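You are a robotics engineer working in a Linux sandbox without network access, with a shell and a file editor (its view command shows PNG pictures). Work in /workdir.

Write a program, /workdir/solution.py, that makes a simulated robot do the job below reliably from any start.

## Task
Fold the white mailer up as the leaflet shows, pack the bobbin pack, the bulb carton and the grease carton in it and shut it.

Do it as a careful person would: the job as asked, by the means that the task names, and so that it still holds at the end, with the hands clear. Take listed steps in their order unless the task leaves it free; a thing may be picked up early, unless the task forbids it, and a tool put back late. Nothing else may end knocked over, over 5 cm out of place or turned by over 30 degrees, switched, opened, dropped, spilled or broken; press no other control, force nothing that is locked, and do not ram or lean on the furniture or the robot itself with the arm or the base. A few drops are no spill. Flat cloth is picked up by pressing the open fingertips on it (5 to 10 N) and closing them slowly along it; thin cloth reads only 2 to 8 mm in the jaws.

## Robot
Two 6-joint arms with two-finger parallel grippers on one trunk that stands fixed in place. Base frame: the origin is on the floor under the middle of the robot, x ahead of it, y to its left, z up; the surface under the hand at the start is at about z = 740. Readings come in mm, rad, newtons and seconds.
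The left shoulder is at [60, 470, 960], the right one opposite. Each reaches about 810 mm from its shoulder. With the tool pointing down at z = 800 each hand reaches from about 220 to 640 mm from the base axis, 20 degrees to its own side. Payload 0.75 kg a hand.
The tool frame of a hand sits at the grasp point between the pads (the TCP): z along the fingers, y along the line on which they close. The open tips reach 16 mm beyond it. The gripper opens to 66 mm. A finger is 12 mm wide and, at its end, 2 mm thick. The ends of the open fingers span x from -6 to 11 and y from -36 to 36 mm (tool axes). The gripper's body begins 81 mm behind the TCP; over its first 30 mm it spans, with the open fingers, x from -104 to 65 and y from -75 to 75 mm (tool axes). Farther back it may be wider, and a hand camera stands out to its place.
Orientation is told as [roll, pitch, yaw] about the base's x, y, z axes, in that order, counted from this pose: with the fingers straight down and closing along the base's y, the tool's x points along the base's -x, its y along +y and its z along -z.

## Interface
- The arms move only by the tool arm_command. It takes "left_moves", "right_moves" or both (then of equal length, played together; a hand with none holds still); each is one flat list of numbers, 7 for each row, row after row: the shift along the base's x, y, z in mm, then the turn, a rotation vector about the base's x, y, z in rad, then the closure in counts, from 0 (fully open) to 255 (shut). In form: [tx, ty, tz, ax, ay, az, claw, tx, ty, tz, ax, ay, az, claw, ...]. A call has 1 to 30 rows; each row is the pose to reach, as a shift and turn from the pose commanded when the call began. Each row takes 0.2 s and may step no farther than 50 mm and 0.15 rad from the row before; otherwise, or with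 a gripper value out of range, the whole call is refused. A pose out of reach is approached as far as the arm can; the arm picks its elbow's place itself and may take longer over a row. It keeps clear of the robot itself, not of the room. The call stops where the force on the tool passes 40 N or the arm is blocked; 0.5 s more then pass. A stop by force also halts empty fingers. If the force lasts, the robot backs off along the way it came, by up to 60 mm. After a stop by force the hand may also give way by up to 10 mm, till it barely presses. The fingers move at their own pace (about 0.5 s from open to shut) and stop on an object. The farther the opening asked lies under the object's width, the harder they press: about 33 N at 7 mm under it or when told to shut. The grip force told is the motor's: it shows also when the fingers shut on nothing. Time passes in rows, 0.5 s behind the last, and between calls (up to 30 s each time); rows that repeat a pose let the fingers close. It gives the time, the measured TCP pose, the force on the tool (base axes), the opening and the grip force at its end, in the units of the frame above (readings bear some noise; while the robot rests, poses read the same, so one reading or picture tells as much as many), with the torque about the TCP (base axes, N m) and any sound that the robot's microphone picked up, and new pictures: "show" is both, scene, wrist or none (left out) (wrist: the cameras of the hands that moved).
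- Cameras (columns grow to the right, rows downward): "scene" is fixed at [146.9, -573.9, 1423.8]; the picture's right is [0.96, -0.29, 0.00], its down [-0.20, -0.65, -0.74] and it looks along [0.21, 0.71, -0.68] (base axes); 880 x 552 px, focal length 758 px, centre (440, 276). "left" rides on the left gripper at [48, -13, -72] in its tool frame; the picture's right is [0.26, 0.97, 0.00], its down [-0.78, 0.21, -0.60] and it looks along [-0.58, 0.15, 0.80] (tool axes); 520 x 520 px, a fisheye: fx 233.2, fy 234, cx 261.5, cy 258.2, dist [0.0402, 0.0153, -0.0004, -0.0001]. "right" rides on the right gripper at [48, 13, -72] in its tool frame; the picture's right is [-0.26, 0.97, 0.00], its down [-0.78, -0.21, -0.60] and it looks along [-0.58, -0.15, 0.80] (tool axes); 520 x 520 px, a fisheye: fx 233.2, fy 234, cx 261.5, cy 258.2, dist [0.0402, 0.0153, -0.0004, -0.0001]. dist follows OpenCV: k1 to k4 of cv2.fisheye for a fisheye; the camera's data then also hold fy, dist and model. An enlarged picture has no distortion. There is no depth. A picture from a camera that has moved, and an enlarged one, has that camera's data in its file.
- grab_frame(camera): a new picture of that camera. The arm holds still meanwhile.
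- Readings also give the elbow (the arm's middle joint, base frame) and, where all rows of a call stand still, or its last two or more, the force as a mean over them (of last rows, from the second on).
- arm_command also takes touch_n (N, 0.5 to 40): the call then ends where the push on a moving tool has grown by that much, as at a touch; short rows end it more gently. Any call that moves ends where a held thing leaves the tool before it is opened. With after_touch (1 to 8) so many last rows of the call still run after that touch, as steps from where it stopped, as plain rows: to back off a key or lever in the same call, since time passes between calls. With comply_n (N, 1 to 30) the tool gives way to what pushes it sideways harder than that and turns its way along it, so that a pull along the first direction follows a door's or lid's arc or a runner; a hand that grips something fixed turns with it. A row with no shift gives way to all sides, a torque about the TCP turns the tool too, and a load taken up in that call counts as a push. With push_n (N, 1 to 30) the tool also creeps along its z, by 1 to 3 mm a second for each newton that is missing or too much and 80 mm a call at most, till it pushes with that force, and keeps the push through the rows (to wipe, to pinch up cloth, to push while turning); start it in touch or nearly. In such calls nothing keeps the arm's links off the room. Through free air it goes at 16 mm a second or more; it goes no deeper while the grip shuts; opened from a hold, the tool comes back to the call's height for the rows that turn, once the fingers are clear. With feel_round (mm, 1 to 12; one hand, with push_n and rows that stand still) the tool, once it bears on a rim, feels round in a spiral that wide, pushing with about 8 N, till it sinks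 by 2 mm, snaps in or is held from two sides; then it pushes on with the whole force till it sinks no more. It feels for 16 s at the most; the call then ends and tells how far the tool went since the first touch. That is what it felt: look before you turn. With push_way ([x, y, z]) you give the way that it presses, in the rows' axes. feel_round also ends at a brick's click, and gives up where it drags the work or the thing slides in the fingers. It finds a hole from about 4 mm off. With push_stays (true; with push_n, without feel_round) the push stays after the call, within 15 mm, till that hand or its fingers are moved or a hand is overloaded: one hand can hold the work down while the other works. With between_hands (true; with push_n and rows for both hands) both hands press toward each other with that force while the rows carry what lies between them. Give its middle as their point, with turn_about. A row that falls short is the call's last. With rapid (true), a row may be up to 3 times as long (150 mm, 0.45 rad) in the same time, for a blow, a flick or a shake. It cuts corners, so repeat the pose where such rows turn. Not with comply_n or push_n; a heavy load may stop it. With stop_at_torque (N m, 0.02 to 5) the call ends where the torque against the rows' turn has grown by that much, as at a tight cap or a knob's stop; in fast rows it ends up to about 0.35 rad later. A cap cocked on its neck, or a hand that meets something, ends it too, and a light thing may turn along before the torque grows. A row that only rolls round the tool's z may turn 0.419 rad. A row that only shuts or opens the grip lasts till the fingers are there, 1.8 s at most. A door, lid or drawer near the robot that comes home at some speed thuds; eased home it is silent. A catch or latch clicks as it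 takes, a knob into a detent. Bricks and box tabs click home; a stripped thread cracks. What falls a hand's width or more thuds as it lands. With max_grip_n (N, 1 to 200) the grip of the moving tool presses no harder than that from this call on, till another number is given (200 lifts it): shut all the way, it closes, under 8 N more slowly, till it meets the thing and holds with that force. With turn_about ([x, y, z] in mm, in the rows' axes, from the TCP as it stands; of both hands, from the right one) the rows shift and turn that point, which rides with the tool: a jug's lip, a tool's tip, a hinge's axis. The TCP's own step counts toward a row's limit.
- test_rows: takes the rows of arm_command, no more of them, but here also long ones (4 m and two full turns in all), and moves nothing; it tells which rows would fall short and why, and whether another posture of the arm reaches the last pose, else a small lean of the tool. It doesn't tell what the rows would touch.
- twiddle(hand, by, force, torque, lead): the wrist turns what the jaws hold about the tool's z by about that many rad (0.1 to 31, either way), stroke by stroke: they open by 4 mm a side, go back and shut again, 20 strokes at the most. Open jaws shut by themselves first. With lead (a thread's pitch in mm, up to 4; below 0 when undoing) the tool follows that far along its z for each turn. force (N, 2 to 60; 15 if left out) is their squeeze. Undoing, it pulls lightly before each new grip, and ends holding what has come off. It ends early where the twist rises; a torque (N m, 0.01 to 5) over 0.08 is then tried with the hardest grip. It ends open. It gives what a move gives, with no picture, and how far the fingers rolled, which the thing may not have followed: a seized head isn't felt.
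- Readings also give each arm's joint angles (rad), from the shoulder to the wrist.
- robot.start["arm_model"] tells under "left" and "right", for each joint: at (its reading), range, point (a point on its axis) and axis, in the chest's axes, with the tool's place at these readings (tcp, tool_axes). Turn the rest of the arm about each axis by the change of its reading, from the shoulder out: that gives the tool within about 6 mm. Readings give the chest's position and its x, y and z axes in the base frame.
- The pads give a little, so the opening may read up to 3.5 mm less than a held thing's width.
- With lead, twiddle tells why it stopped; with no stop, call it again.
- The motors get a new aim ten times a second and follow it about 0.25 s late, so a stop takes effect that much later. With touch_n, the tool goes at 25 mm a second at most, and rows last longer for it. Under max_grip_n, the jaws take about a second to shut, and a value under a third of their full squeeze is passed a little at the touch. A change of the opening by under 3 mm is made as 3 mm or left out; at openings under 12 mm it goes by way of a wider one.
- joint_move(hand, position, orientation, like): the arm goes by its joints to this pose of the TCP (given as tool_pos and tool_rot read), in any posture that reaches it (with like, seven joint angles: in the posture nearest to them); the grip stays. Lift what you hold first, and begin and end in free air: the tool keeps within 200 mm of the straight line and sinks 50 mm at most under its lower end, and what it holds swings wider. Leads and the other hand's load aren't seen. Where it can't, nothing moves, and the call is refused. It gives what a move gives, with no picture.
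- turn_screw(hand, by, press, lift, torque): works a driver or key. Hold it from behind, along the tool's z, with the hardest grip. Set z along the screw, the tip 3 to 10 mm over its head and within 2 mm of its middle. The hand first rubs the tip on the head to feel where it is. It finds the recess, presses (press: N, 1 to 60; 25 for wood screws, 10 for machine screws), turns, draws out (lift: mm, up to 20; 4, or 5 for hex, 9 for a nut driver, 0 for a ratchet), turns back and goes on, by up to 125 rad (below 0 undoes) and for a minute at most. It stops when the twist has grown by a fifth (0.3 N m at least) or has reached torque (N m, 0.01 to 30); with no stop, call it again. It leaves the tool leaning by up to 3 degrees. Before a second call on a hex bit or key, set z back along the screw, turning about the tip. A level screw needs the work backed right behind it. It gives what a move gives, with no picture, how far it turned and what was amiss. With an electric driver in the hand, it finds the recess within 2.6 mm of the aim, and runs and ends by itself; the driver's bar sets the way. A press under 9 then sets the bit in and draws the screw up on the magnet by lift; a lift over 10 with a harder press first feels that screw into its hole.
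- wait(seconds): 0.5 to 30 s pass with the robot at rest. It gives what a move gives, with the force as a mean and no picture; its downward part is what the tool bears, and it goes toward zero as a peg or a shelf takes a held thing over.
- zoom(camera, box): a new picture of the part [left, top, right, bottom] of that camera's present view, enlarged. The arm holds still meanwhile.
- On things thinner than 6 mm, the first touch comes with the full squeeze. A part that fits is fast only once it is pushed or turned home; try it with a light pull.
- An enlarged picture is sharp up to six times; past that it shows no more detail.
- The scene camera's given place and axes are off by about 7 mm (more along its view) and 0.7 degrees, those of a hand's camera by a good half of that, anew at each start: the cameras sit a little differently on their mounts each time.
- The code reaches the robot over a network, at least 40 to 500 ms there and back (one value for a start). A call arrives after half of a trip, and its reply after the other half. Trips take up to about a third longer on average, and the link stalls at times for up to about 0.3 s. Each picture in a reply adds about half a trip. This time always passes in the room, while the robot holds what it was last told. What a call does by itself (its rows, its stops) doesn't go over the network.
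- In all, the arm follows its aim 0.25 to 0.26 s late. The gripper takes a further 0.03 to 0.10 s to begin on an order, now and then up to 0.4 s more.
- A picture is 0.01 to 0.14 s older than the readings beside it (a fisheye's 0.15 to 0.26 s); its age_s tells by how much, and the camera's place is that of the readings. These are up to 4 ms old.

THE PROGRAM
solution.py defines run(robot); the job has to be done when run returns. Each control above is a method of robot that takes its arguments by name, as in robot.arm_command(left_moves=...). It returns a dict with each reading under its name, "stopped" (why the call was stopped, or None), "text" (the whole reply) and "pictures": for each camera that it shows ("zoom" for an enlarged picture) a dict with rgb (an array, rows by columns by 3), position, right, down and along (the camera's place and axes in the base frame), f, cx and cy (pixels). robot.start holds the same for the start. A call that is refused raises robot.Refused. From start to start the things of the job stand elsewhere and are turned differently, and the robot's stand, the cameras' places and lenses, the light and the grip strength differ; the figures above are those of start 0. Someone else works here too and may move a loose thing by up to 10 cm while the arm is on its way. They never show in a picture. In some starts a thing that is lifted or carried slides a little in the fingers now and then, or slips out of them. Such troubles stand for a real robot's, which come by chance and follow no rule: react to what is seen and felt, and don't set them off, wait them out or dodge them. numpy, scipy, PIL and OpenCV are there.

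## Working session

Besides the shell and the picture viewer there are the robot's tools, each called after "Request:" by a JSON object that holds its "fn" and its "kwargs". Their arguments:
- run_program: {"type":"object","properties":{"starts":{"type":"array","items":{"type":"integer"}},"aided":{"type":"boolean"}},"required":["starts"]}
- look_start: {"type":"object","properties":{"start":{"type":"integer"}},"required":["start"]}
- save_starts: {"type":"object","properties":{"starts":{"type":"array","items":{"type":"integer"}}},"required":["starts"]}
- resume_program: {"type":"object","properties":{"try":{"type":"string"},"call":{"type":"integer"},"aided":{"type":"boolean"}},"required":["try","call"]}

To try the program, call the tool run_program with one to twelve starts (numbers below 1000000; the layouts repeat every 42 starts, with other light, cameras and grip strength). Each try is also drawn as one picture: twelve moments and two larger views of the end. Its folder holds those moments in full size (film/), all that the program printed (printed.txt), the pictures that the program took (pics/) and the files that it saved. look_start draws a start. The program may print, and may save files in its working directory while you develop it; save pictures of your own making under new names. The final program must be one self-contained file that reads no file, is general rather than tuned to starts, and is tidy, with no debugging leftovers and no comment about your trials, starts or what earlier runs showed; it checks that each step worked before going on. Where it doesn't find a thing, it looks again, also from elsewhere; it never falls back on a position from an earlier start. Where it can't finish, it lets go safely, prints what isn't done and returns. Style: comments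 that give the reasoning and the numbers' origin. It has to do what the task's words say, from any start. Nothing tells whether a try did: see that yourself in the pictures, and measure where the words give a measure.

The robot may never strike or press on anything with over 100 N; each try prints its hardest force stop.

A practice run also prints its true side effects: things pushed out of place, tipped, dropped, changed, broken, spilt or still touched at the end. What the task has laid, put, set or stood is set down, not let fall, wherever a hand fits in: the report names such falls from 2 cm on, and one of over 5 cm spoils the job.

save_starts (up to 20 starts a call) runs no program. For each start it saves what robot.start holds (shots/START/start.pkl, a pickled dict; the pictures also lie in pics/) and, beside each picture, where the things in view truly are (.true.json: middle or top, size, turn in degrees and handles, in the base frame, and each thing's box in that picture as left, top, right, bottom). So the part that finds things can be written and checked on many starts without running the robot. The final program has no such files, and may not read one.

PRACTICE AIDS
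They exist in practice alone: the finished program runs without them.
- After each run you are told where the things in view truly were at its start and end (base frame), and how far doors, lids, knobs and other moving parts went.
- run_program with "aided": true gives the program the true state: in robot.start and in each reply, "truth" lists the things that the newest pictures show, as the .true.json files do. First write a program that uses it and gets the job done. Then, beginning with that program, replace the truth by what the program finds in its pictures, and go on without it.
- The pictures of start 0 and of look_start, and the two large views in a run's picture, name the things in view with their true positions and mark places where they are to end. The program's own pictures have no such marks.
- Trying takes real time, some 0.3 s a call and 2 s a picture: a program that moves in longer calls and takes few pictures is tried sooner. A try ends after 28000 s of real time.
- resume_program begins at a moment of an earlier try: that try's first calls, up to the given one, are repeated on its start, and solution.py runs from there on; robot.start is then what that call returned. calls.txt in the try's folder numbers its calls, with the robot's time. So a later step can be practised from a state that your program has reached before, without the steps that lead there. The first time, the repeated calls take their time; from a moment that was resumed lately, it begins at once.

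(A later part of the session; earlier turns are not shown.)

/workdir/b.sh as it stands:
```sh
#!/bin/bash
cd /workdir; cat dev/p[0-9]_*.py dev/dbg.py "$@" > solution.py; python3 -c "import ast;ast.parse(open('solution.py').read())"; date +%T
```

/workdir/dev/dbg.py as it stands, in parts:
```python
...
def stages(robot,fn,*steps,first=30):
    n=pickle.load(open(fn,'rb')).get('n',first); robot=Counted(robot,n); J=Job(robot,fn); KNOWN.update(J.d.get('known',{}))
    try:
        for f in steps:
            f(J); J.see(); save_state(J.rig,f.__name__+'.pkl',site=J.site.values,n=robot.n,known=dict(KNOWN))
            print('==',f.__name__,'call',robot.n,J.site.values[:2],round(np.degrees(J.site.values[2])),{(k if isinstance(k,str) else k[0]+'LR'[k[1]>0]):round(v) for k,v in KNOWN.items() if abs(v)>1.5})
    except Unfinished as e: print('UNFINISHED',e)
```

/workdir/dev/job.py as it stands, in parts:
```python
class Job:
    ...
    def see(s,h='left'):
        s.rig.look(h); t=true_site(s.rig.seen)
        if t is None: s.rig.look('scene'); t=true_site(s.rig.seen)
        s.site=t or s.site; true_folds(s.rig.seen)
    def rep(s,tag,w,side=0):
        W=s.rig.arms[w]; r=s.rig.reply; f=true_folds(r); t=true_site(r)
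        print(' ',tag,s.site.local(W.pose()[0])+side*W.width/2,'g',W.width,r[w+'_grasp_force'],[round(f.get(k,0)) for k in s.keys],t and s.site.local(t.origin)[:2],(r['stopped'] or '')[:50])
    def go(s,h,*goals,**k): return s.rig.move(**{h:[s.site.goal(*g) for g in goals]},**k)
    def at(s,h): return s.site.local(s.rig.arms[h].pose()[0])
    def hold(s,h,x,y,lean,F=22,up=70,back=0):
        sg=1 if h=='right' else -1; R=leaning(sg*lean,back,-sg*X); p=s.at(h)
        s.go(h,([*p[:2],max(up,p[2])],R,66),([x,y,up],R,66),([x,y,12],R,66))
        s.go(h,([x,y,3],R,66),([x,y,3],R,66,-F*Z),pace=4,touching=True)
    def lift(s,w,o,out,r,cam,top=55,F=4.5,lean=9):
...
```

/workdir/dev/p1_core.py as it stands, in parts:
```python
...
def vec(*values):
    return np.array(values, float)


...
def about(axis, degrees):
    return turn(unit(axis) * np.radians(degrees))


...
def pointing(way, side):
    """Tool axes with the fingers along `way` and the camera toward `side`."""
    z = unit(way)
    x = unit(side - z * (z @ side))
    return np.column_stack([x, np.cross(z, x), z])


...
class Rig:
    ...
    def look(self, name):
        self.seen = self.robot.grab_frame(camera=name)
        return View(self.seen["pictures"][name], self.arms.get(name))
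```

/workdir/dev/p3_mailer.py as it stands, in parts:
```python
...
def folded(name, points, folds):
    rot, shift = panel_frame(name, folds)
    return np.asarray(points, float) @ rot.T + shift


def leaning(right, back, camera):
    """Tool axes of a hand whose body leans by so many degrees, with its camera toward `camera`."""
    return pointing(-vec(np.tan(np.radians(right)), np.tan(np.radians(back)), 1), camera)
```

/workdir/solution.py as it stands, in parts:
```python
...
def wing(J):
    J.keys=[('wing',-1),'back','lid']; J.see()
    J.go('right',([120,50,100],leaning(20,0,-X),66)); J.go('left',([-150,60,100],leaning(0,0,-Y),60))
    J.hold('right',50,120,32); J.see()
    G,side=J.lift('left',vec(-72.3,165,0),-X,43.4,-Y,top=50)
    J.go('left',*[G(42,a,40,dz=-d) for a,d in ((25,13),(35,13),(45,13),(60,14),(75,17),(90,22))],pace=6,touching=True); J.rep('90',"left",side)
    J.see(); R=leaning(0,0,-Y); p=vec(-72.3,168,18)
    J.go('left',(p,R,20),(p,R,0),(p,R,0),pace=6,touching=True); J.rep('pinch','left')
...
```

```bash
cd /workdir && cp runs/031_start39/wing.pkl dev/ && cat > dev/e13.py <<'E'
def rad(t): return vec(0,np.cos(np.radians(t)),np.sin(np.radians(t)))
def backA(J):
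    J.keys=[('wing',-1),'back','lid']
    p0=J.at('right'); J.go('right',(p0+12*Z,leaning(32,0,-X),66),pace=6); J.hold('right',45,-15,30,up=25,back=-12,gap=0); print(J.rig.arms['right'].force)
    def A(th,gap=0):
        el=np.interp(th,(0,45,80,100,112),(90,125,135,138,140)); return folded('lid',(-72.3,168,18),{'back':th}),pointing(-rad(el),rad(el+90)),gap
    for t0,t1 in ((0,40),(40,75),(75,96)):
        J.go('left',*[A(t) for t in np.linspace(t0,t1,6)],pace=12,touching=True,max_grip_n=18); J.rep(t1,'left')
    J.robot.wait(seconds=15)
    p,R,_=A(96); J.go('left',(p,R,40),(p,R,40),(p-40*R[:,2],R,40),max_grip_n=200); J.rep('free','left')
    J.go('left',([-200,20,150],leaning(-20,0,-Y),0))
    p0=J.at('right'); J.go('right',(p0+12*Z,leaning(30,-12,-X),0),pace=6)
def backB(J):
    J.keys=[('wing',-1),'back','lid',('back ear',-1)]
    J.hold('right',125,-15,30,up=25,F=25); print(J.rig.arms['right'].force); J.see()
    def B(th,off=0):
        lam=np.interp(th,(60,90,130,172),(35,30,20,15)); el=np.interp(th,(60,90,130,172),(33,40,65,80))
        b=-np.sin(np.radians(lam))*X+np.cos(np.radians(lam))*rad(el)
        return vec(np.interp(th,(80,105),(-60,10)),54,1.5)+43*rad(th)+4*rad(th-90)+off*b,pointing(-b,X)@about(Z,250),0
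    J.go('left',([-200,160,110],B(50)[1],0),B(42,70),B(42))
    for t0,t1 in ((45,80),(80,105),(105,130),(130,176)):
        J.go('left',*[B(t) for t in np.linspace(t0,t1,6)],pace=8,touching=True); J.rep(t1,'left')
    J.rig.look('scene')
    J.go('left',*[B(t) for t in np.linspace(170,85,10)],pace=15); J.go('left',(vec(-200,130,120),B(85)[1],0)); J.rep('free','left')
def run(robot): stages(robot,'/workdir/dev/wing.pkl',backA,backB)
E
sed -i 's/def hold(s,h,x,y,lean,F=22,up=70,back=0):/def hold(s,h,x,y,lean,F=22,up=70,back=0,gap=66):/; s/,R,66),(\[x,y,up\],R,66),(\[x,y,12\],R,66))/,R,gap),([x,y,up],R,gap),([x,y,12],R,gap))/; s/(\[x,y,3\],R,66),(\[x,y,3\],R,66,-F\*Z)/([x,y,3],R,gap),([x,y,3],R,gap,-F*Z)/' dev/job.py; ./b.sh dev/job.py dev/e13.py
```

```text
00:27:18
```

Request:
{"fn": "resume_program", "kwargs": {"try": "031_start39", "call": 50, "aided": true}}

```text
start 39: the program ran to its end; ended at 171 s after 25 calls; force stops 0; side effects: parcel right side is still touched; picture: runs/032_start39/film.png
truly, at the start (base frame, mm): white mailer middle [320.0, 115.0, 741.0], turned -90.0 degrees; bobbin pack middle [511.0, -94.0, 748.0], turned -104.0 degrees; white mailer inside top [324.0, 115.0, 743.0], turned -90.0 degrees; bulb carton middle [423.0, -125.0, 753.0], turned 169.0 degrees; grease carton middle [324.0, -195.0, 750.0], turned -52.0 degrees; white mailer left back ear middle [399.0, 219.0, 741.0], turned to 0.0 degrees (shut 90.0, open 0.0); white mailer back wall middle [400.0, 115.0, 741.0], turned to -0.0 degrees (shut 90.0, open 0.0); white mailer left outer wall middle [319.0, 225.0, 741.0], turned to -0.0 degrees (shut 90.0, open 0.0); white mailer left lid wing middle [480.0, 207.0, 741.0], turned to 0.0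 degrees (shut 90.0, open 0.0); white mailer left wall top middle [319.0, 255.0, 741.0], turned to 0.0 degrees (shut 90.0, open 0.0); white mailer lid middle [479.0, 115.0, 741.0], turned to -0.0 degrees (shut 90.0, open 0.0); white mailer left inner wall middle [319.0, 284.0, 741.0], turned to 0.0 degrees (shut 90.0, open 0.0); white mailer left front ear middle [240.0, 218.0, 741.0], turned to -0.0 degrees (shut 90.0, open 0.0); white mailer front wall middle [239.0, 115.0, 741.0], turned to -0.0 degrees (shut 90.0, open 0.0); white mailer right back ear middle [399.0, 12.0, 741.0], turned to 0.0 degrees (shut 90.0, open 0.0); white mailer right lid wing middle [480.0, 24.0, 741.0], turned to 0.0 degrees (shut 90.0, open 0.0)
truly, at the end (base frame, mm): white mailer middle [310.0, 116.0, 742.0], turned -86.0 degrees; bobbin pack middle [511.0, -94.0, 748.0], turned -104.0 degrees; white mailer inside top [314.0, 116.0, 743.0], turned -86.0 degrees; bulb carton middle [423.0, -125.0, 753.0], turned 169.0 degrees; grease carton middle [324.0, -195.0, 750.0], turned -52.0 degrees; white mailer right wall top middle [321.0, -24.0, 741.0], turned to 1.9 degrees (shut 90.0, open 0.0); white mailer right inner wall middle [323.0, -53.0, 742.0], turned to -0.0 degrees (shut 90.0, open 0.0); white mailer right outer wall middle [318.0, 6.0, 741.0], turned to -0.2 degrees (shut 90.0, open 0.0); white mailer right front ear middle [239.0, 6.0, 742.0], turned to 1.3 degrees (shut 90.0, open 0.0); white mailer right back ear middle [379.0, 17.0, 766.0], turned to -1.3 degrees (shut 90.0, open 0.0); white mailer right lid wing middle [401.0, 31.0, 844.0], turned to 0.2 degrees (shut 90.0, open 0.0); white mailer left lid wing middle [373.0, 205.0, 848.0], turned to 51.4 degrees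 (shut 90.0, open 0.0); white mailer front wall middle [230.0, 109.0, 742.0], turned to 0.1 degrees (shut 90.0, open 0.0); white mailer back wall middle [371.0, 120.0, 767.0], turned to 73.5 degrees (shut 90.0, open 0.0); white mailer left back ear middle [363.0, 223.0, 766.0], turned to -1.3 degrees (shut 90.0, open 0.0); white mailer left inner wall middle [296.0, 284.0, 742.0], turned to -0.0 degrees (shut 90.0, open 0.0)
truly, parts that move: white mailer left back ear turns from 90 (shut) to 0 (open) degrees: 0 at the start, -6.6 to 0.1 on the way, -1.3 at the end; white mailer back wall turns from 90 (shut) to 0 (open) degrees: -0 at the start, -0 to 140.8 on the way, 73.5 at the end; white mailer left outer wall turns from 90 (shut) to 0 (open) degrees: -0 at the start, -0 to -0 on the way, 0 at the end; white mailer left lid wing turns from 90 (shut) to 0 (open) degrees: 0 at the start, 0 to 89.6 on the way, 51.4 at the end; white mailer left wall top turns from 90 (shut) to 0 (open) degrees: 0 at the start, 0 to 0 on the way, -0 at the end; white mailer lid turns from 90 (shut) to 0 (open) degrees: -0 at the start, -0.4 to 2.3 on the way, -0.3 at the end; white mailer left inner wall turns from 90 (shut) to 0 (open) degrees: 0 at the start, 0 to 0 on the way, -0 at the end; white mailer left front ear turns from 90 (shut) to 0 (open) degrees: -0 at the start, -0 to -0 on the way, -0 at the end
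[-0.4 -0.1 21.8]
  40 [-76.9 130.9  81.4] g 2.2 17.6 [89, 34, 2] [-2. -2.] 
  75 [-79.9  70.9 112.3] g 2.2 17.8 [87, 65, 2] [-2.9 -7.1] 
  96 [-80.6  33.  112.8] g 2.2 18.1 [87, 82, 1] [-3.9 -8.1] 
  free [-71.8  -4.8 139.5] g 40.0 0.1 [52, 42, 1] [-3.8 -9.1] 
== backA call 62 [310. 116.] -86 {'back': 41, 'wingL': 52}
[-0.3 -0.3 21.8]
  80 [-59.8  69.4  45.5] g 0.0 26.1 [52, 74, 0, 0] [ 0.9 -1.1] 
  105 [ 9.7 52.1 47. ] g 0.0 25.2 [52, 96, 0, 0] [-0.1 -1. ] 
  130 [10.3 36.2 41.4] g 0.0 26.0 [51, 118, 0, 0] [-0.1 -1. ] 
  176 [15.2 28.2 25.3] g 0.0 26.0 [51, 140, 0, -6] [ 0.9 -1.1] 
  free [-200.4  127.9  115.1] g 0.0 26.4 [51, 74, 0, -1] [-0.1 -1. ] 
== backB call 75 [310. 116.] -86 {'back': 74, 'topR': 2, 'wingL': 51}
```

```bash
cd /workdir && ls && cat b.sh && wc -l dev/*.py && cat dev/p1_core.py
```

```text
b.sh
dev
pics
runs
shots
solution.py
start0
tmp
#!/bin/bash
cd /workdir; cat dev/p[0-9]_*.py dev/dbg.py "$@" > solution.py; python3 -c "import ast;ast.parse(open('solution.py').read())"; date +%T
   27 dev/base0.py
   50 dev/dbg.py
   17 dev/e1.py
   30 dev/e10.py
   14 dev/e11.py
   10 dev/e12.py
   25 dev/e13.py
   21 dev/e14.py
   18 dev/e2.py
   26 dev/e3.py
   24 dev/e4.py
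   19 dev/e5.py
   23 dev/e6.py
   12 dev/e7.py
   31 dev/e8.py
   29 dev/e9.py
   33 dev/job.py
  269 dev/p1_core.py
  144 dev/p2_vision.py
   48 dev/p3_mailer.py
  870 total
from collections import namedtuple

import cv2
import numpy as np
from scipy.ndimage import map_coordinates
from scipy.optimize import least_squares
from scipy.spatial.transform import Rotation

HANDS = ("left", "right")
X, Y, Z = np.eye(3)


# ---------------------------------------------------------------- geometry

def vec(*values):
    return np.array(values, float)


def unit(v):
    return np.asarray(v, float) / np.linalg.norm(v)


def turn(v):
    """Rotation matrix of a rotation vector (Rodrigues)."""
    angle = np.sqrt(v[0] * v[0] + v[1] * v[1] + v[2] * v[2])
    if angle < 1e-12:
        return np.eye(3)
    k = np.array([[0, -v[2], v[1]], [v[2], 0, -v[0]], [-v[1], v[0], 0]]) / angle
    return np.eye(3) + np.sin(angle) * k + (1 - np.cos(angle)) * (k @ k)


def about(axis, degrees):
    return turn(unit(axis) * np.radians(degrees))


def rotvec(matrix):
    return Rotation.from_matrix(matrix).as_rotvec()


def tool_axes(reading):
    """Columns: the tool's x, y, z for a [roll, pitch, yaw] reading."""
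    return Rotation.from_euler("xyz", reading).as_matrix() @ np.diag([-1.0, 1.0, -1.0])


def camera_axes(picture):
    axes = np.column_stack([picture[k] for k in ("right", "down", "along")])
    return Rotation.from_matrix(axes).as_matrix()


def pointing(way, side):
    """Tool axes with the fingers along `way` and the camera toward `side`."""
    z = unit(way)
    x = unit(side - z * (z @ side))
    return np.column_stack([x, np.cross(z, x), z])


# ---------------------------------------------------------------- arms

class Unfinished(Exception):
    """A step failed and could not be mended."""


JOINTS = [0, 1, 3, 4, 5, 6]      # the third of the seven readings is a dummy
TIP = vec(2.3, 0, 16)
WRIST = vec(0, 0, -199.75)
SLACK = vec(4.5, 10, 7, 2.5, 2, 5.5) * 1e-3
SAG = vec(5.5, 2.75, 2.9, 11.5, 11.5, 14) * 1e-3
Goal = namedtuple("Goal", "tip rot gap push", defaults=[np.zeros(3)])


class Arm:
    """One arm: its chain, its calibration and what it was last told."""

    def __init__(self, name, start):
        model = start["arm_model"][name]
        chest = vec(*start["chest position"])
        self.name = name
        self.rest = vec(*model["at"])[JOINTS]
        self.limits = np.array(model["range"])[JOINTS]
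        self.points = np.array(model["point"])[JOINTS] + chest
        self.axes = np.array([unit(model["axis"][j]) for j in JOINTS])
        self.tcp = vec(*model["tcp"]) + chest
        self.frame = Rotation.from_matrix(np.array(model["tool_axes"]).T).as_matrix()
        self.offsets = np.zeros(6)       # true joint angles less the readings
        self.mount = np.zeros(6)         # the camera's shift and turn, tool axes
        self.gap = start[name + "_grip_width"]
        self.push = np.zeros(3)
        self.q = self.rest.copy()
        self.read(start)
        self.lag = np.zeros(6)           # where in its slack each joint's command stands
        self.order = self.q + self.sag(self.q)
        self.aim = self.q.copy()         # where the last path was to end
        picture = start["pictures"][name]
        _, _, tcp, rot = self.chain(self.q)
        self.lens = (rot.T @ (picture["position"] - tcp), rot.T @ camera_axes(picture))

    def chain(self, q):
        """Joint points, joint axes, TCP and tool axes at the angles q."""
        rot, shift = np.eye(3), np.zeros(3)
        points, axes = np.empty((6, 3)), np.empty((6, 3))
        for j in range(6):
            points[j], axes[j] = rot @ self.points[j] + shift, rot @ self.axes[j]
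            rot = rot @ turn(self.axes[j] * (q[j] - self.rest[j]))
            shift = points[j] - rot @ self.points[j]
        return points, axes, rot @ self.tcp + shift, rot @ self.frame

    def solve(self, tcp, rot, q):
        """Joint angles near q for a TCP pose, or None."""
        for _ in range(40):
            points, axes, at, now = self.chain(q)
            miss = np.r_[(tcp - at) / 200, rotvec(rot @ now.T)]
            if np.abs(miss).max() < 2e-5:
                return q
            jac = np.vstack([np.cross(axes, at - points).T / 200, axes.T])
            step = np.linalg.solve(jac.T @ jac + 1e-6 * np.eye(6), jac.T @ miss)
            q = q + step * min(1, 0.3 / np.abs(step).max())
        return None

    def load(self, q):
        points, axes, tcp, rot = self.chain(q)
        masses = [(1, 0.79, points[1] + 0.75 * (points[2] - points[1])),
                  (2, 0.32, (points[2] + points[3]) / 2), (3, 0.41, (points[3] + points[4]) / 2),
                  (5, 0.70, tcp + rot @ vec(-20, 0, -100))]
        return vec(*[sum(np.cross(at - points[j], vec(0, 0, -9.81e-3 * kg)) @ axes[j]
                         for last, kg, at in masses if last >= j) for j in range(6)])

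    def sag(self, q, push=None):
        """How far each joint's command must lie ahead to bear the arm and to push."""
        torque = -self.load(q)
        if push is not None:
            points, axes, tcp, rot = self.chain(q)
            torque += np.cross(axes, tcp + rot @ TIP - points) @ push / 1000
        return SAG * torque

    def read(self, reply):
        """Joint angles from the TCP reading, which is finer than their own."""
        coarse = vec(*reply[self.name + "_joint angles"])[JOINTS]
        points, axes, tcp, rot = self.chain(coarse)
        miss = vec(*reply[self.name + "_tool_pos"]) - tcp
        jac = np.cross(axes, tcp - points).T
        self.q = coarse + jac.T @ np.linalg.solve(jac @ jac.T + 100 * np.eye(3), miss)
        self.width = reply[self.name + "_grip_width"]
        self.force = vec(*reply[self.name + "_wrist_force"])

    def pose(self, q=None):
        """True place of the fingertips and true tool axes."""
        _, _, tcp, rot = self.chain((self.q if q is None else q) + self.offsets)
        return tcp + rot @ TIP, rot

    def reach(self, target, lever, q):
        """Turn the first three joints of q till the point `lever` of the tool is on the target."""
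        q = q.copy()
        for _ in range(40):
            points, axes, tcp, rot = self.chain(q + self.offsets)
            at = tcp + rot @ lever
            if np.abs(target - at).max() < 0.01:
                return q
            step = np.linalg.lstsq(np.cross(axes[:3], at - points[:3]).T, target - at, rcond=None)[0]
            q[:3] += step * min(1, 0.3 / np.abs(step).max())
        raise Unfinished(f"the {self.name} arm cannot reach {np.round(target)}")

    def angles(self, tip, rot):
        """Joint readings that put the fingertips there, with the elbow up and the wrist unwound."""
        q = self.reach(tip + rot @ (WRIST - TIP), WRIST, self.rest)
        q[3:] = -self.offsets[3:]
        _, axes, _, straight = self.chain(q + self.offsets)
        sense = np.sign(axes[3] @ straight[:, 2])
        q[3:] += Rotation.from_matrix(straight.T @ rot).as_euler("ZYZ") * vec(sense, 1, sense)
        q = self.reach(tip, TIP, q)
        if (q < self.limits[:, 0]).any() or (q > self.limits[:, 1]).any():
            raise Unfinished(f"the {self.name} arm's joints do not allow the pose at {np.round(tip)}")
        return q

    def camera(self, q, offsets=None, mount=None):
        """True place and axes of the hand's camera."""
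        offsets = self.offsets if offsets is None else offsets
        mount = self.mount if mount is None else mount
        _, _, tcp, rot = self.chain(q + offsets)
        return tcp + rot @ (self.lens[0] + mount[:3]), rot @ turn(mount[3:]) @ self.lens[1]

    def rows(self, steps):
        """Rows of one call that lead the joints through (angles, gap, push) steps."""
        _, _, tcp0, rot0 = self.chain(self.order)
        rows = []
        for q, gap, push in steps:
            self.lag = np.clip(self.lag + 8 * (q - self.aim), -SLACK, SLACK)
            self.aim, self.gap, self.push = q, gap, push
            self.order = q + self.sag(q, push) + self.lag
            _, _, tcp, rot = self.chain(self.order)
            claw = np.clip(255 * (1 - gap / 66), 0, 255)
            rows += [*(tcp - tcp0), *rotvec(rot @ rot0.T), round(claw)]
        return [float(v) for v in rows]

    def take_stock(self, before):
        """After a free move: the command is whatever explains the readings."""
        moved = self.q - before
        lag = np.clip(self.order - self.sag(self.q) - self.q, -SLACK, SLACK)
        driven = (np.abs(moved) > 3e-3) & (np.abs(self.lag) >= SLACK)
        self.lag = np.where(driven, self.lag, lag)
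        self.aim, self.push = self.q.copy(), np.zeros(3)
        self.order = self.q + self.sag(self.q) + self.lag


class Rig:
    """Both arms, moved along paths of (fingertip place, tool axes, gap)."""

    def __init__(self, robot):
        self.robot = robot
        self.arms = {name: Arm(name, robot.start) for name in HANDS}
        self.reply = robot.start

    def note(self, reply):
        self.reply = reply
        for arm in self.arms.values():
            arm.read(reply)

    def plan(self, paths, pace):
        """Cut the paths into rows of at most `pace` mm; hands keep in step.

        The tips go straight while the wrist's joints turn evenly, which never winds a joint up.
        """
        plans = {name: [] for name in paths}
        last = {name: (arm.aim, Goal(*arm.pose(arm.aim), arm.gap, arm.push)) for name, arm in self.arms.items()}
        for k in range(max(map(len, paths.values()))):
            goals = {name: path[min(k, len(path) - 1)] for name, path in paths.items()}
            ends = {name: (self.arms[name].angles(goal.tip, goal.rot), goal) for name, goal in goals.items()}
            count = 1
            for name, (q, goal) in ends.items():
                old_q, old = last[name]
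                count = max(count, np.linalg.norm(goal.tip - old.tip) / pace, np.linalg.norm(goal.push - old.push) / 5,
                            np.linalg.norm(q - old_q) / 0.08)
            count = int(np.ceil(count))
            for name, steps in plans.items():
                (old_q, old), (q, new) = last[name], ends[name]
                for t in np.arange(1, count + 1) / count:
                    between = self.arms[name].reach(old.tip + t * (new.tip - old.tip), TIP, old_q + t * (q - old_q))
                    steps.append((between, old.gap + t * (new.gap - old.gap), old.push + t * (new.push - old.push)))
            last = ends
        return plans

    def move(self, pace=35, touching=False, **options):
        """Follow left= and right= paths. Unless `touching`, the hands end in free air."""
        paths = {name: options.pop(name) for name in HANDS if name in options}
        paths = {name: path if isinstance(path, list) else [path] for name, path in paths.items()}
        plans = self.plan(paths, pace)
        for first in range(0, len(next(iter(plans.values()))), 30):
            before = {name: self.arms[name].q for name in plans}
            rows = {name + "_moves": self.arms[name].rows(steps[first:first + 30]) for name, steps in plans.items()}
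            self.note(self.robot.arm_command(**rows, **options))
            stopped = self.reply["stopped"] or "out of reach" in self.reply["text"]
            if stopped or not touching:
                for name in plans:
                    self.arms[name].take_stock(before[name])
            if stopped:
                return False
        return True

    def settle(self, within=0.8, tries=4, **goals):
        """Nudge the hands onto their goals."""
        for _ in range(tries):
            off = {name: goal for name, goal in goals.items()
                   if np.linalg.norm(self.arms[name].pose()[0] - goal[0]) > within}
            if not off:
                break
            self.move(**off)

    def look(self, name):
        self.seen = self.robot.grab_frame(camera=name)
        return View(self.seen["pictures"][name], self.arms.get(name))
```

```bash
cd /workdir && cat dev/p2_vision.py dev/p3_mailer.py
```

```text
# ---------------------------------------------------------------- seeing

TABLE = 740.0
CARD = 3.0


class View:
    """A picture together with the camera that took it."""

    def __init__(self, picture, arm=None):
        self.picture, self.arm = picture, arm
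        self.rgb = picture["rgb"].astype(np.float32)
        if arm is not None:
            rot = camera_axes(picture) @ arm.lens[1].T
            q = arm.solve(picture["position"] - rot @ arm.lens[0], rot, arm.q)
            self.q, self.width = arm.q.copy() if q is None else q, arm.width

    def camera(self):
        if self.arm is None:
            return self.picture["position"], camera_axes(self.picture)
        return self.arm.camera(self.q)

    def project(self, points, camera=None):
        place, axes = self.camera() if camera is None else camera
        p, local = self.picture, (points - place) @ axes
        if p.get("model") == "fisheye":
            radius = np.hypot(local[..., 0], local[..., 1]) + 1e-9
            angle = np.arctan2(radius, local[..., 2])
            scale = angle * np.polyval([*p["dist"][::-1], 1], angle ** 2) / radius
        else:
            scale = 1 / np.maximum(local[..., 2], 1e-3)
        return np.stack([p["cx"] + p["f"] * scale * local[..., 0],
                         p["cy"] + p.get("fy", p["f"]) * scale * local[..., 1]], -1)

    def sample(self, channel, pixels):
        return map_coordinates(self.rgb[..., channel], [pixels[..., 1], pixels[..., 0]], order=1)


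RIM = [[(11, -106), (80, -106)],
       [(81, -104.2), (104.5, -102.2), (129.3, -88), (129.3, -60)],
       [(137, -51.2), (193.4, -47.6), (193.4, -40)], [(193.4, -16), (193.4, 16)],
       [(193.4, 40), (193.4, 47.6), (137, 51.2)],
       [(129.3, 60), (129.3, 88), (104.5, 102.2), (81, 104.2)],
       [(115.7, 156), (115.7, 189.4), (73, 204.2)], [(67.3, 213), (67.3, 238)], [(48, 258), (0, 258)]]
SLOTS = [[(74.3, y), (74.3, y + 22.5), (78.5, y + 22.5), (78.5, y), (74.3, y)] for y in (17, -39.5)]


def rim_points(lines, step=4):
    """Points along the right half's lines and their mirror images, with outward normals."""
    points, normals = [], []
    for line in lines:
        for a, b in zip(np.array(line, float), np.array(line[1:], float)):
            count, way = max(1, int(np.linalg.norm(b - a) / step)), unit(b - a)
            for t in (np.arange(count) + 0.5) / count:
                x, y = a + t * (b - a)
                points += [(x, y, CARD), (-x, y, CARD)]
                normals += [(way[1], -way[0], 0), (-way[1], -way[0], 0)]
    return np.array(points), np.array(normals)


class Site:
    """Where the mailer's bottom lies: x to its right, y toward its lid, z up from the table."""

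    def __init__(self, x, y, yaw):
        self.values = vec(x, y, yaw)
        self.origin, self.rot = vec(x, y, TABLE), turn(Z * yaw)

    def world(self, points):
        return np.asarray(points, float) @ self.rot.T + self.origin

    def local(self, points):
        return (points - self.origin) @ self.rot

    def goal(self, tip, rot, gap, push=(0, 0, 0)):
        return Goal(self.world(tip), self.rot @ rot, gap, self.rot @ push)


def find_edges(view, camera, points, normals, reach, holes=False):
    """Seek the step from white card to table across each point's edge."""
    pixels = view.project(points, camera)
    along = view.project(points + 0.5 * np.cross(normals, Z), camera) - pixels
    across = np.stack([-along[:, 1], along[:, 0]], 1) / np.linalg.norm(along, axis=1)[:, None]
    across *= np.sign(((view.project(points + 0.5 * normals, camera) - pixels) * across).sum(1))[:, None]
    steps = np.arange(-reach - 3, reach + 3.01, 0.5)
    lines = pixels[:, None] + steps[None, :, None] * across[:, None]
    blue, red = view.sample(2, lines), view.sample(0, lines)
    drop, fits = np.zeros_like(blue), np.zeros(blue.shape, bool)
    drop[:, 2:-2] = blue[:, :-4] - blue[:, 4:]
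    fits[:, 6:-6] = (blue[:, :-12] > 110) & ((red[:, 12:] > 70) | holes)
    best = (drop * fits * np.exp(-0.5 * (steps / reach) ** 2)).argmax(1).clip(1, len(steps) - 2)
    rows = np.arange(len(best))
    a, b, c = drop[rows, best - 1], drop[rows, best], drop[rows, best + 1]
    shift = steps[best] + 0.5 * np.clip(0.5 * (a - c) / np.minimum(a - 2 * b + c, -1e-6), -1, 1)
    found = fits[rows, best] & (b > 20)
    if view.arm is not None:
        found &= np.hypot(*(pixels - 260).T) < 255
    return found, (pixels + across * shift[:, None])[found], across[found]


def match_blank(view, site, reaches=(28, 20, 12, 8, 5, 3, 3)):
    """Pair the flat blank's rim with edges in the picture, letting the camera give way."""
    place, axes = view.camera()
    rim, slots = rim_points(RIM), rim_points(SLOTS)
    points, normals = np.vstack([rim[0], slots[0]]), np.vstack([rim[1], slots[1]])
    holes = np.arange(len(points)) >= len(rim[0])
    change = np.zeros(6)
    for reach in reaches:
        used = ~holes | (reach <= 5)
        world = site.world(points[used])
        camera = place + change[:3], turn(change[3:]) @ axes
        found, pixels, across = find_edges(view, camera, world, normals[used] @ site.rot.T, reach, holes[used, None])

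        def misses(c):
            seen = view.project(world[found], (place + c[:3], turn(c[3:]) @ axes))
            return np.r_[((seen - pixels) * across).sum(1), c[:3] / 30, c[3:] / 0.2]

        change = least_squares(misses, change, loss="cauchy", f_scale=max(reach / 4, 0.5),
                               x_scale=[1, 1, 1, 0.005, 0.005, 0.005]).x
    good = np.abs(misses(change)[:-6]) < 0.8
    if good.sum() < 70 or good.mean() < 0.7:
        return None
    return view, points[found][good], pixels[good], across[good]


def calibrate(arms, sites, matches):
    """Fit joint offsets, camera mounts and the blank's sites to all matches (site number, match)."""
    spread = np.tile(np.r_[np.radians([2, 1.5, 1.5, 4, 4, 4]), [3] * 3, np.radians([0.4] * 3)], 2)

    def misses(v):
        out = [v[:24] / spread]
        for number, (view, points, pixels, across) in matches:
            own = v[12 * HANDS.index(view.arm.name):][:12]
            camera = view.arm.camera(view.q, own[:6], own[6:])
            seen = view.project(Site(*v[24 + 3 * number:][:3]).world(points), camera)
            out.append(((seen - pixels) * across).sum(1) * 0.7)
        return np.concatenate(out)

    first = np.concatenate([np.r_[arms[n].offsets, arms[n].mount] for n in HANDS] + [s.values for s in sites])
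    fit = least_squares(misses, first, x_scale=np.r_[spread, np.tile([3, 3, 0.02], len(sites))])
    for k, name in enumerate(HANDS):
        arms[name].offsets, arms[name].mount = fit.x[12 * k:][:6], fit.x[12 * k + 6:][:6]
    return [Site(*values) for values in fit.x[24:].reshape(-1, 3)], np.sqrt(np.mean(fit.fun[24:] ** 2)) / 0.7


# ---------------------------------------------------------------- the mailer

def mirrored(half):
    return half + [(-x, y) for x, y in half[::-1]]


# name: (the panel it hangs on, a point of its crease, the way it points when flat, outline)
PANELS = {
    "base": (None, None, None, mirrored([(83.3, -54), (83.3, 54)])),
    "front": ("base", (0, -54), -Y, mirrored([(0, -95.5), (7.4, -98.6), (10.5, -106), (80, -106), (80, -54)])),
    "back": ("base", (0, 54), Y, mirrored([(80, 54), (80, 107)])),
    "lid": ("back", (0, 107), Y, mirrored([(72.3, 107), (72.3, 211.5)])),
    "flap": ("lid", (0, 211.5), Y, mirrored([(67.3, 211.5), (67.3, 240), (62, 252.7), (49.3, 258)])),
}
EAR = [(80, 56.5), (126, 56.5), (129.3, 60), (129.3, 88), (104.5, 102.2), (80, 104.2)]
for _side in (-1, 1):
    for _name, _parent, _x, _outline in [
            ("front ear", "front", 80, [(x, -y) for x, y in EAR[::-1]]),
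            ("back ear", "back", 80, EAR),
            ("outer", "base", 83.3, [(83.3, -55), (136.4, -55), (136.4, 55), (83.3, 55)]),
            ("top", ("outer", _side), 136.4, [(136.4, -51.2), (143.1, -51.2), (143.1, 51.2), (136.4, 51.2)]),
            ("inner", ("top", _side), 143.1, [(143.1, -51), (193.4, -47.6), (193.4, 47.6), (143.1, 51)]),
            ("wing", "lid", 72.3, [(72.3, 110), (89, 113.5), (103, 123), (112.5, 137), (115.7, 154),
                                   (115.7, 189.4), (72.3, 204.2)])]:
        PANELS[_name, _side] = (_parent, (_side * _x, 0), _side * X,
                                [(_side * x, y) for x, y in _outline[::_side]])


def panel_frame(name, folds):
    """Rotation and shift that take a panel from the flat blank to where `folds` (degrees) put it."""
    parent, crease, way, _ = PANELS[name]
    if parent is None:
        return np.eye(3), np.zeros(3)
    rot, shift = panel_frame(parent, folds)
    own, crease = about(np.cross(way, Z), folds.get(name, 0)), vec(*crease, CARD / 2)
    return rot @ own, shift + rot @ (crease - own @ crease)


def folded(name, points, folds):
    rot, shift = panel_frame(name, folds)
    return np.asarray(points, float) @ rot.T + shift


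def leaning(right, back, camera):
    """Tool axes of a hand whose body leans by so many degrees, with its camera toward `camera`."""
    return pointing(-vec(np.tan(np.radians(right)), np.tan(np.radians(back)), 1), camera)
```

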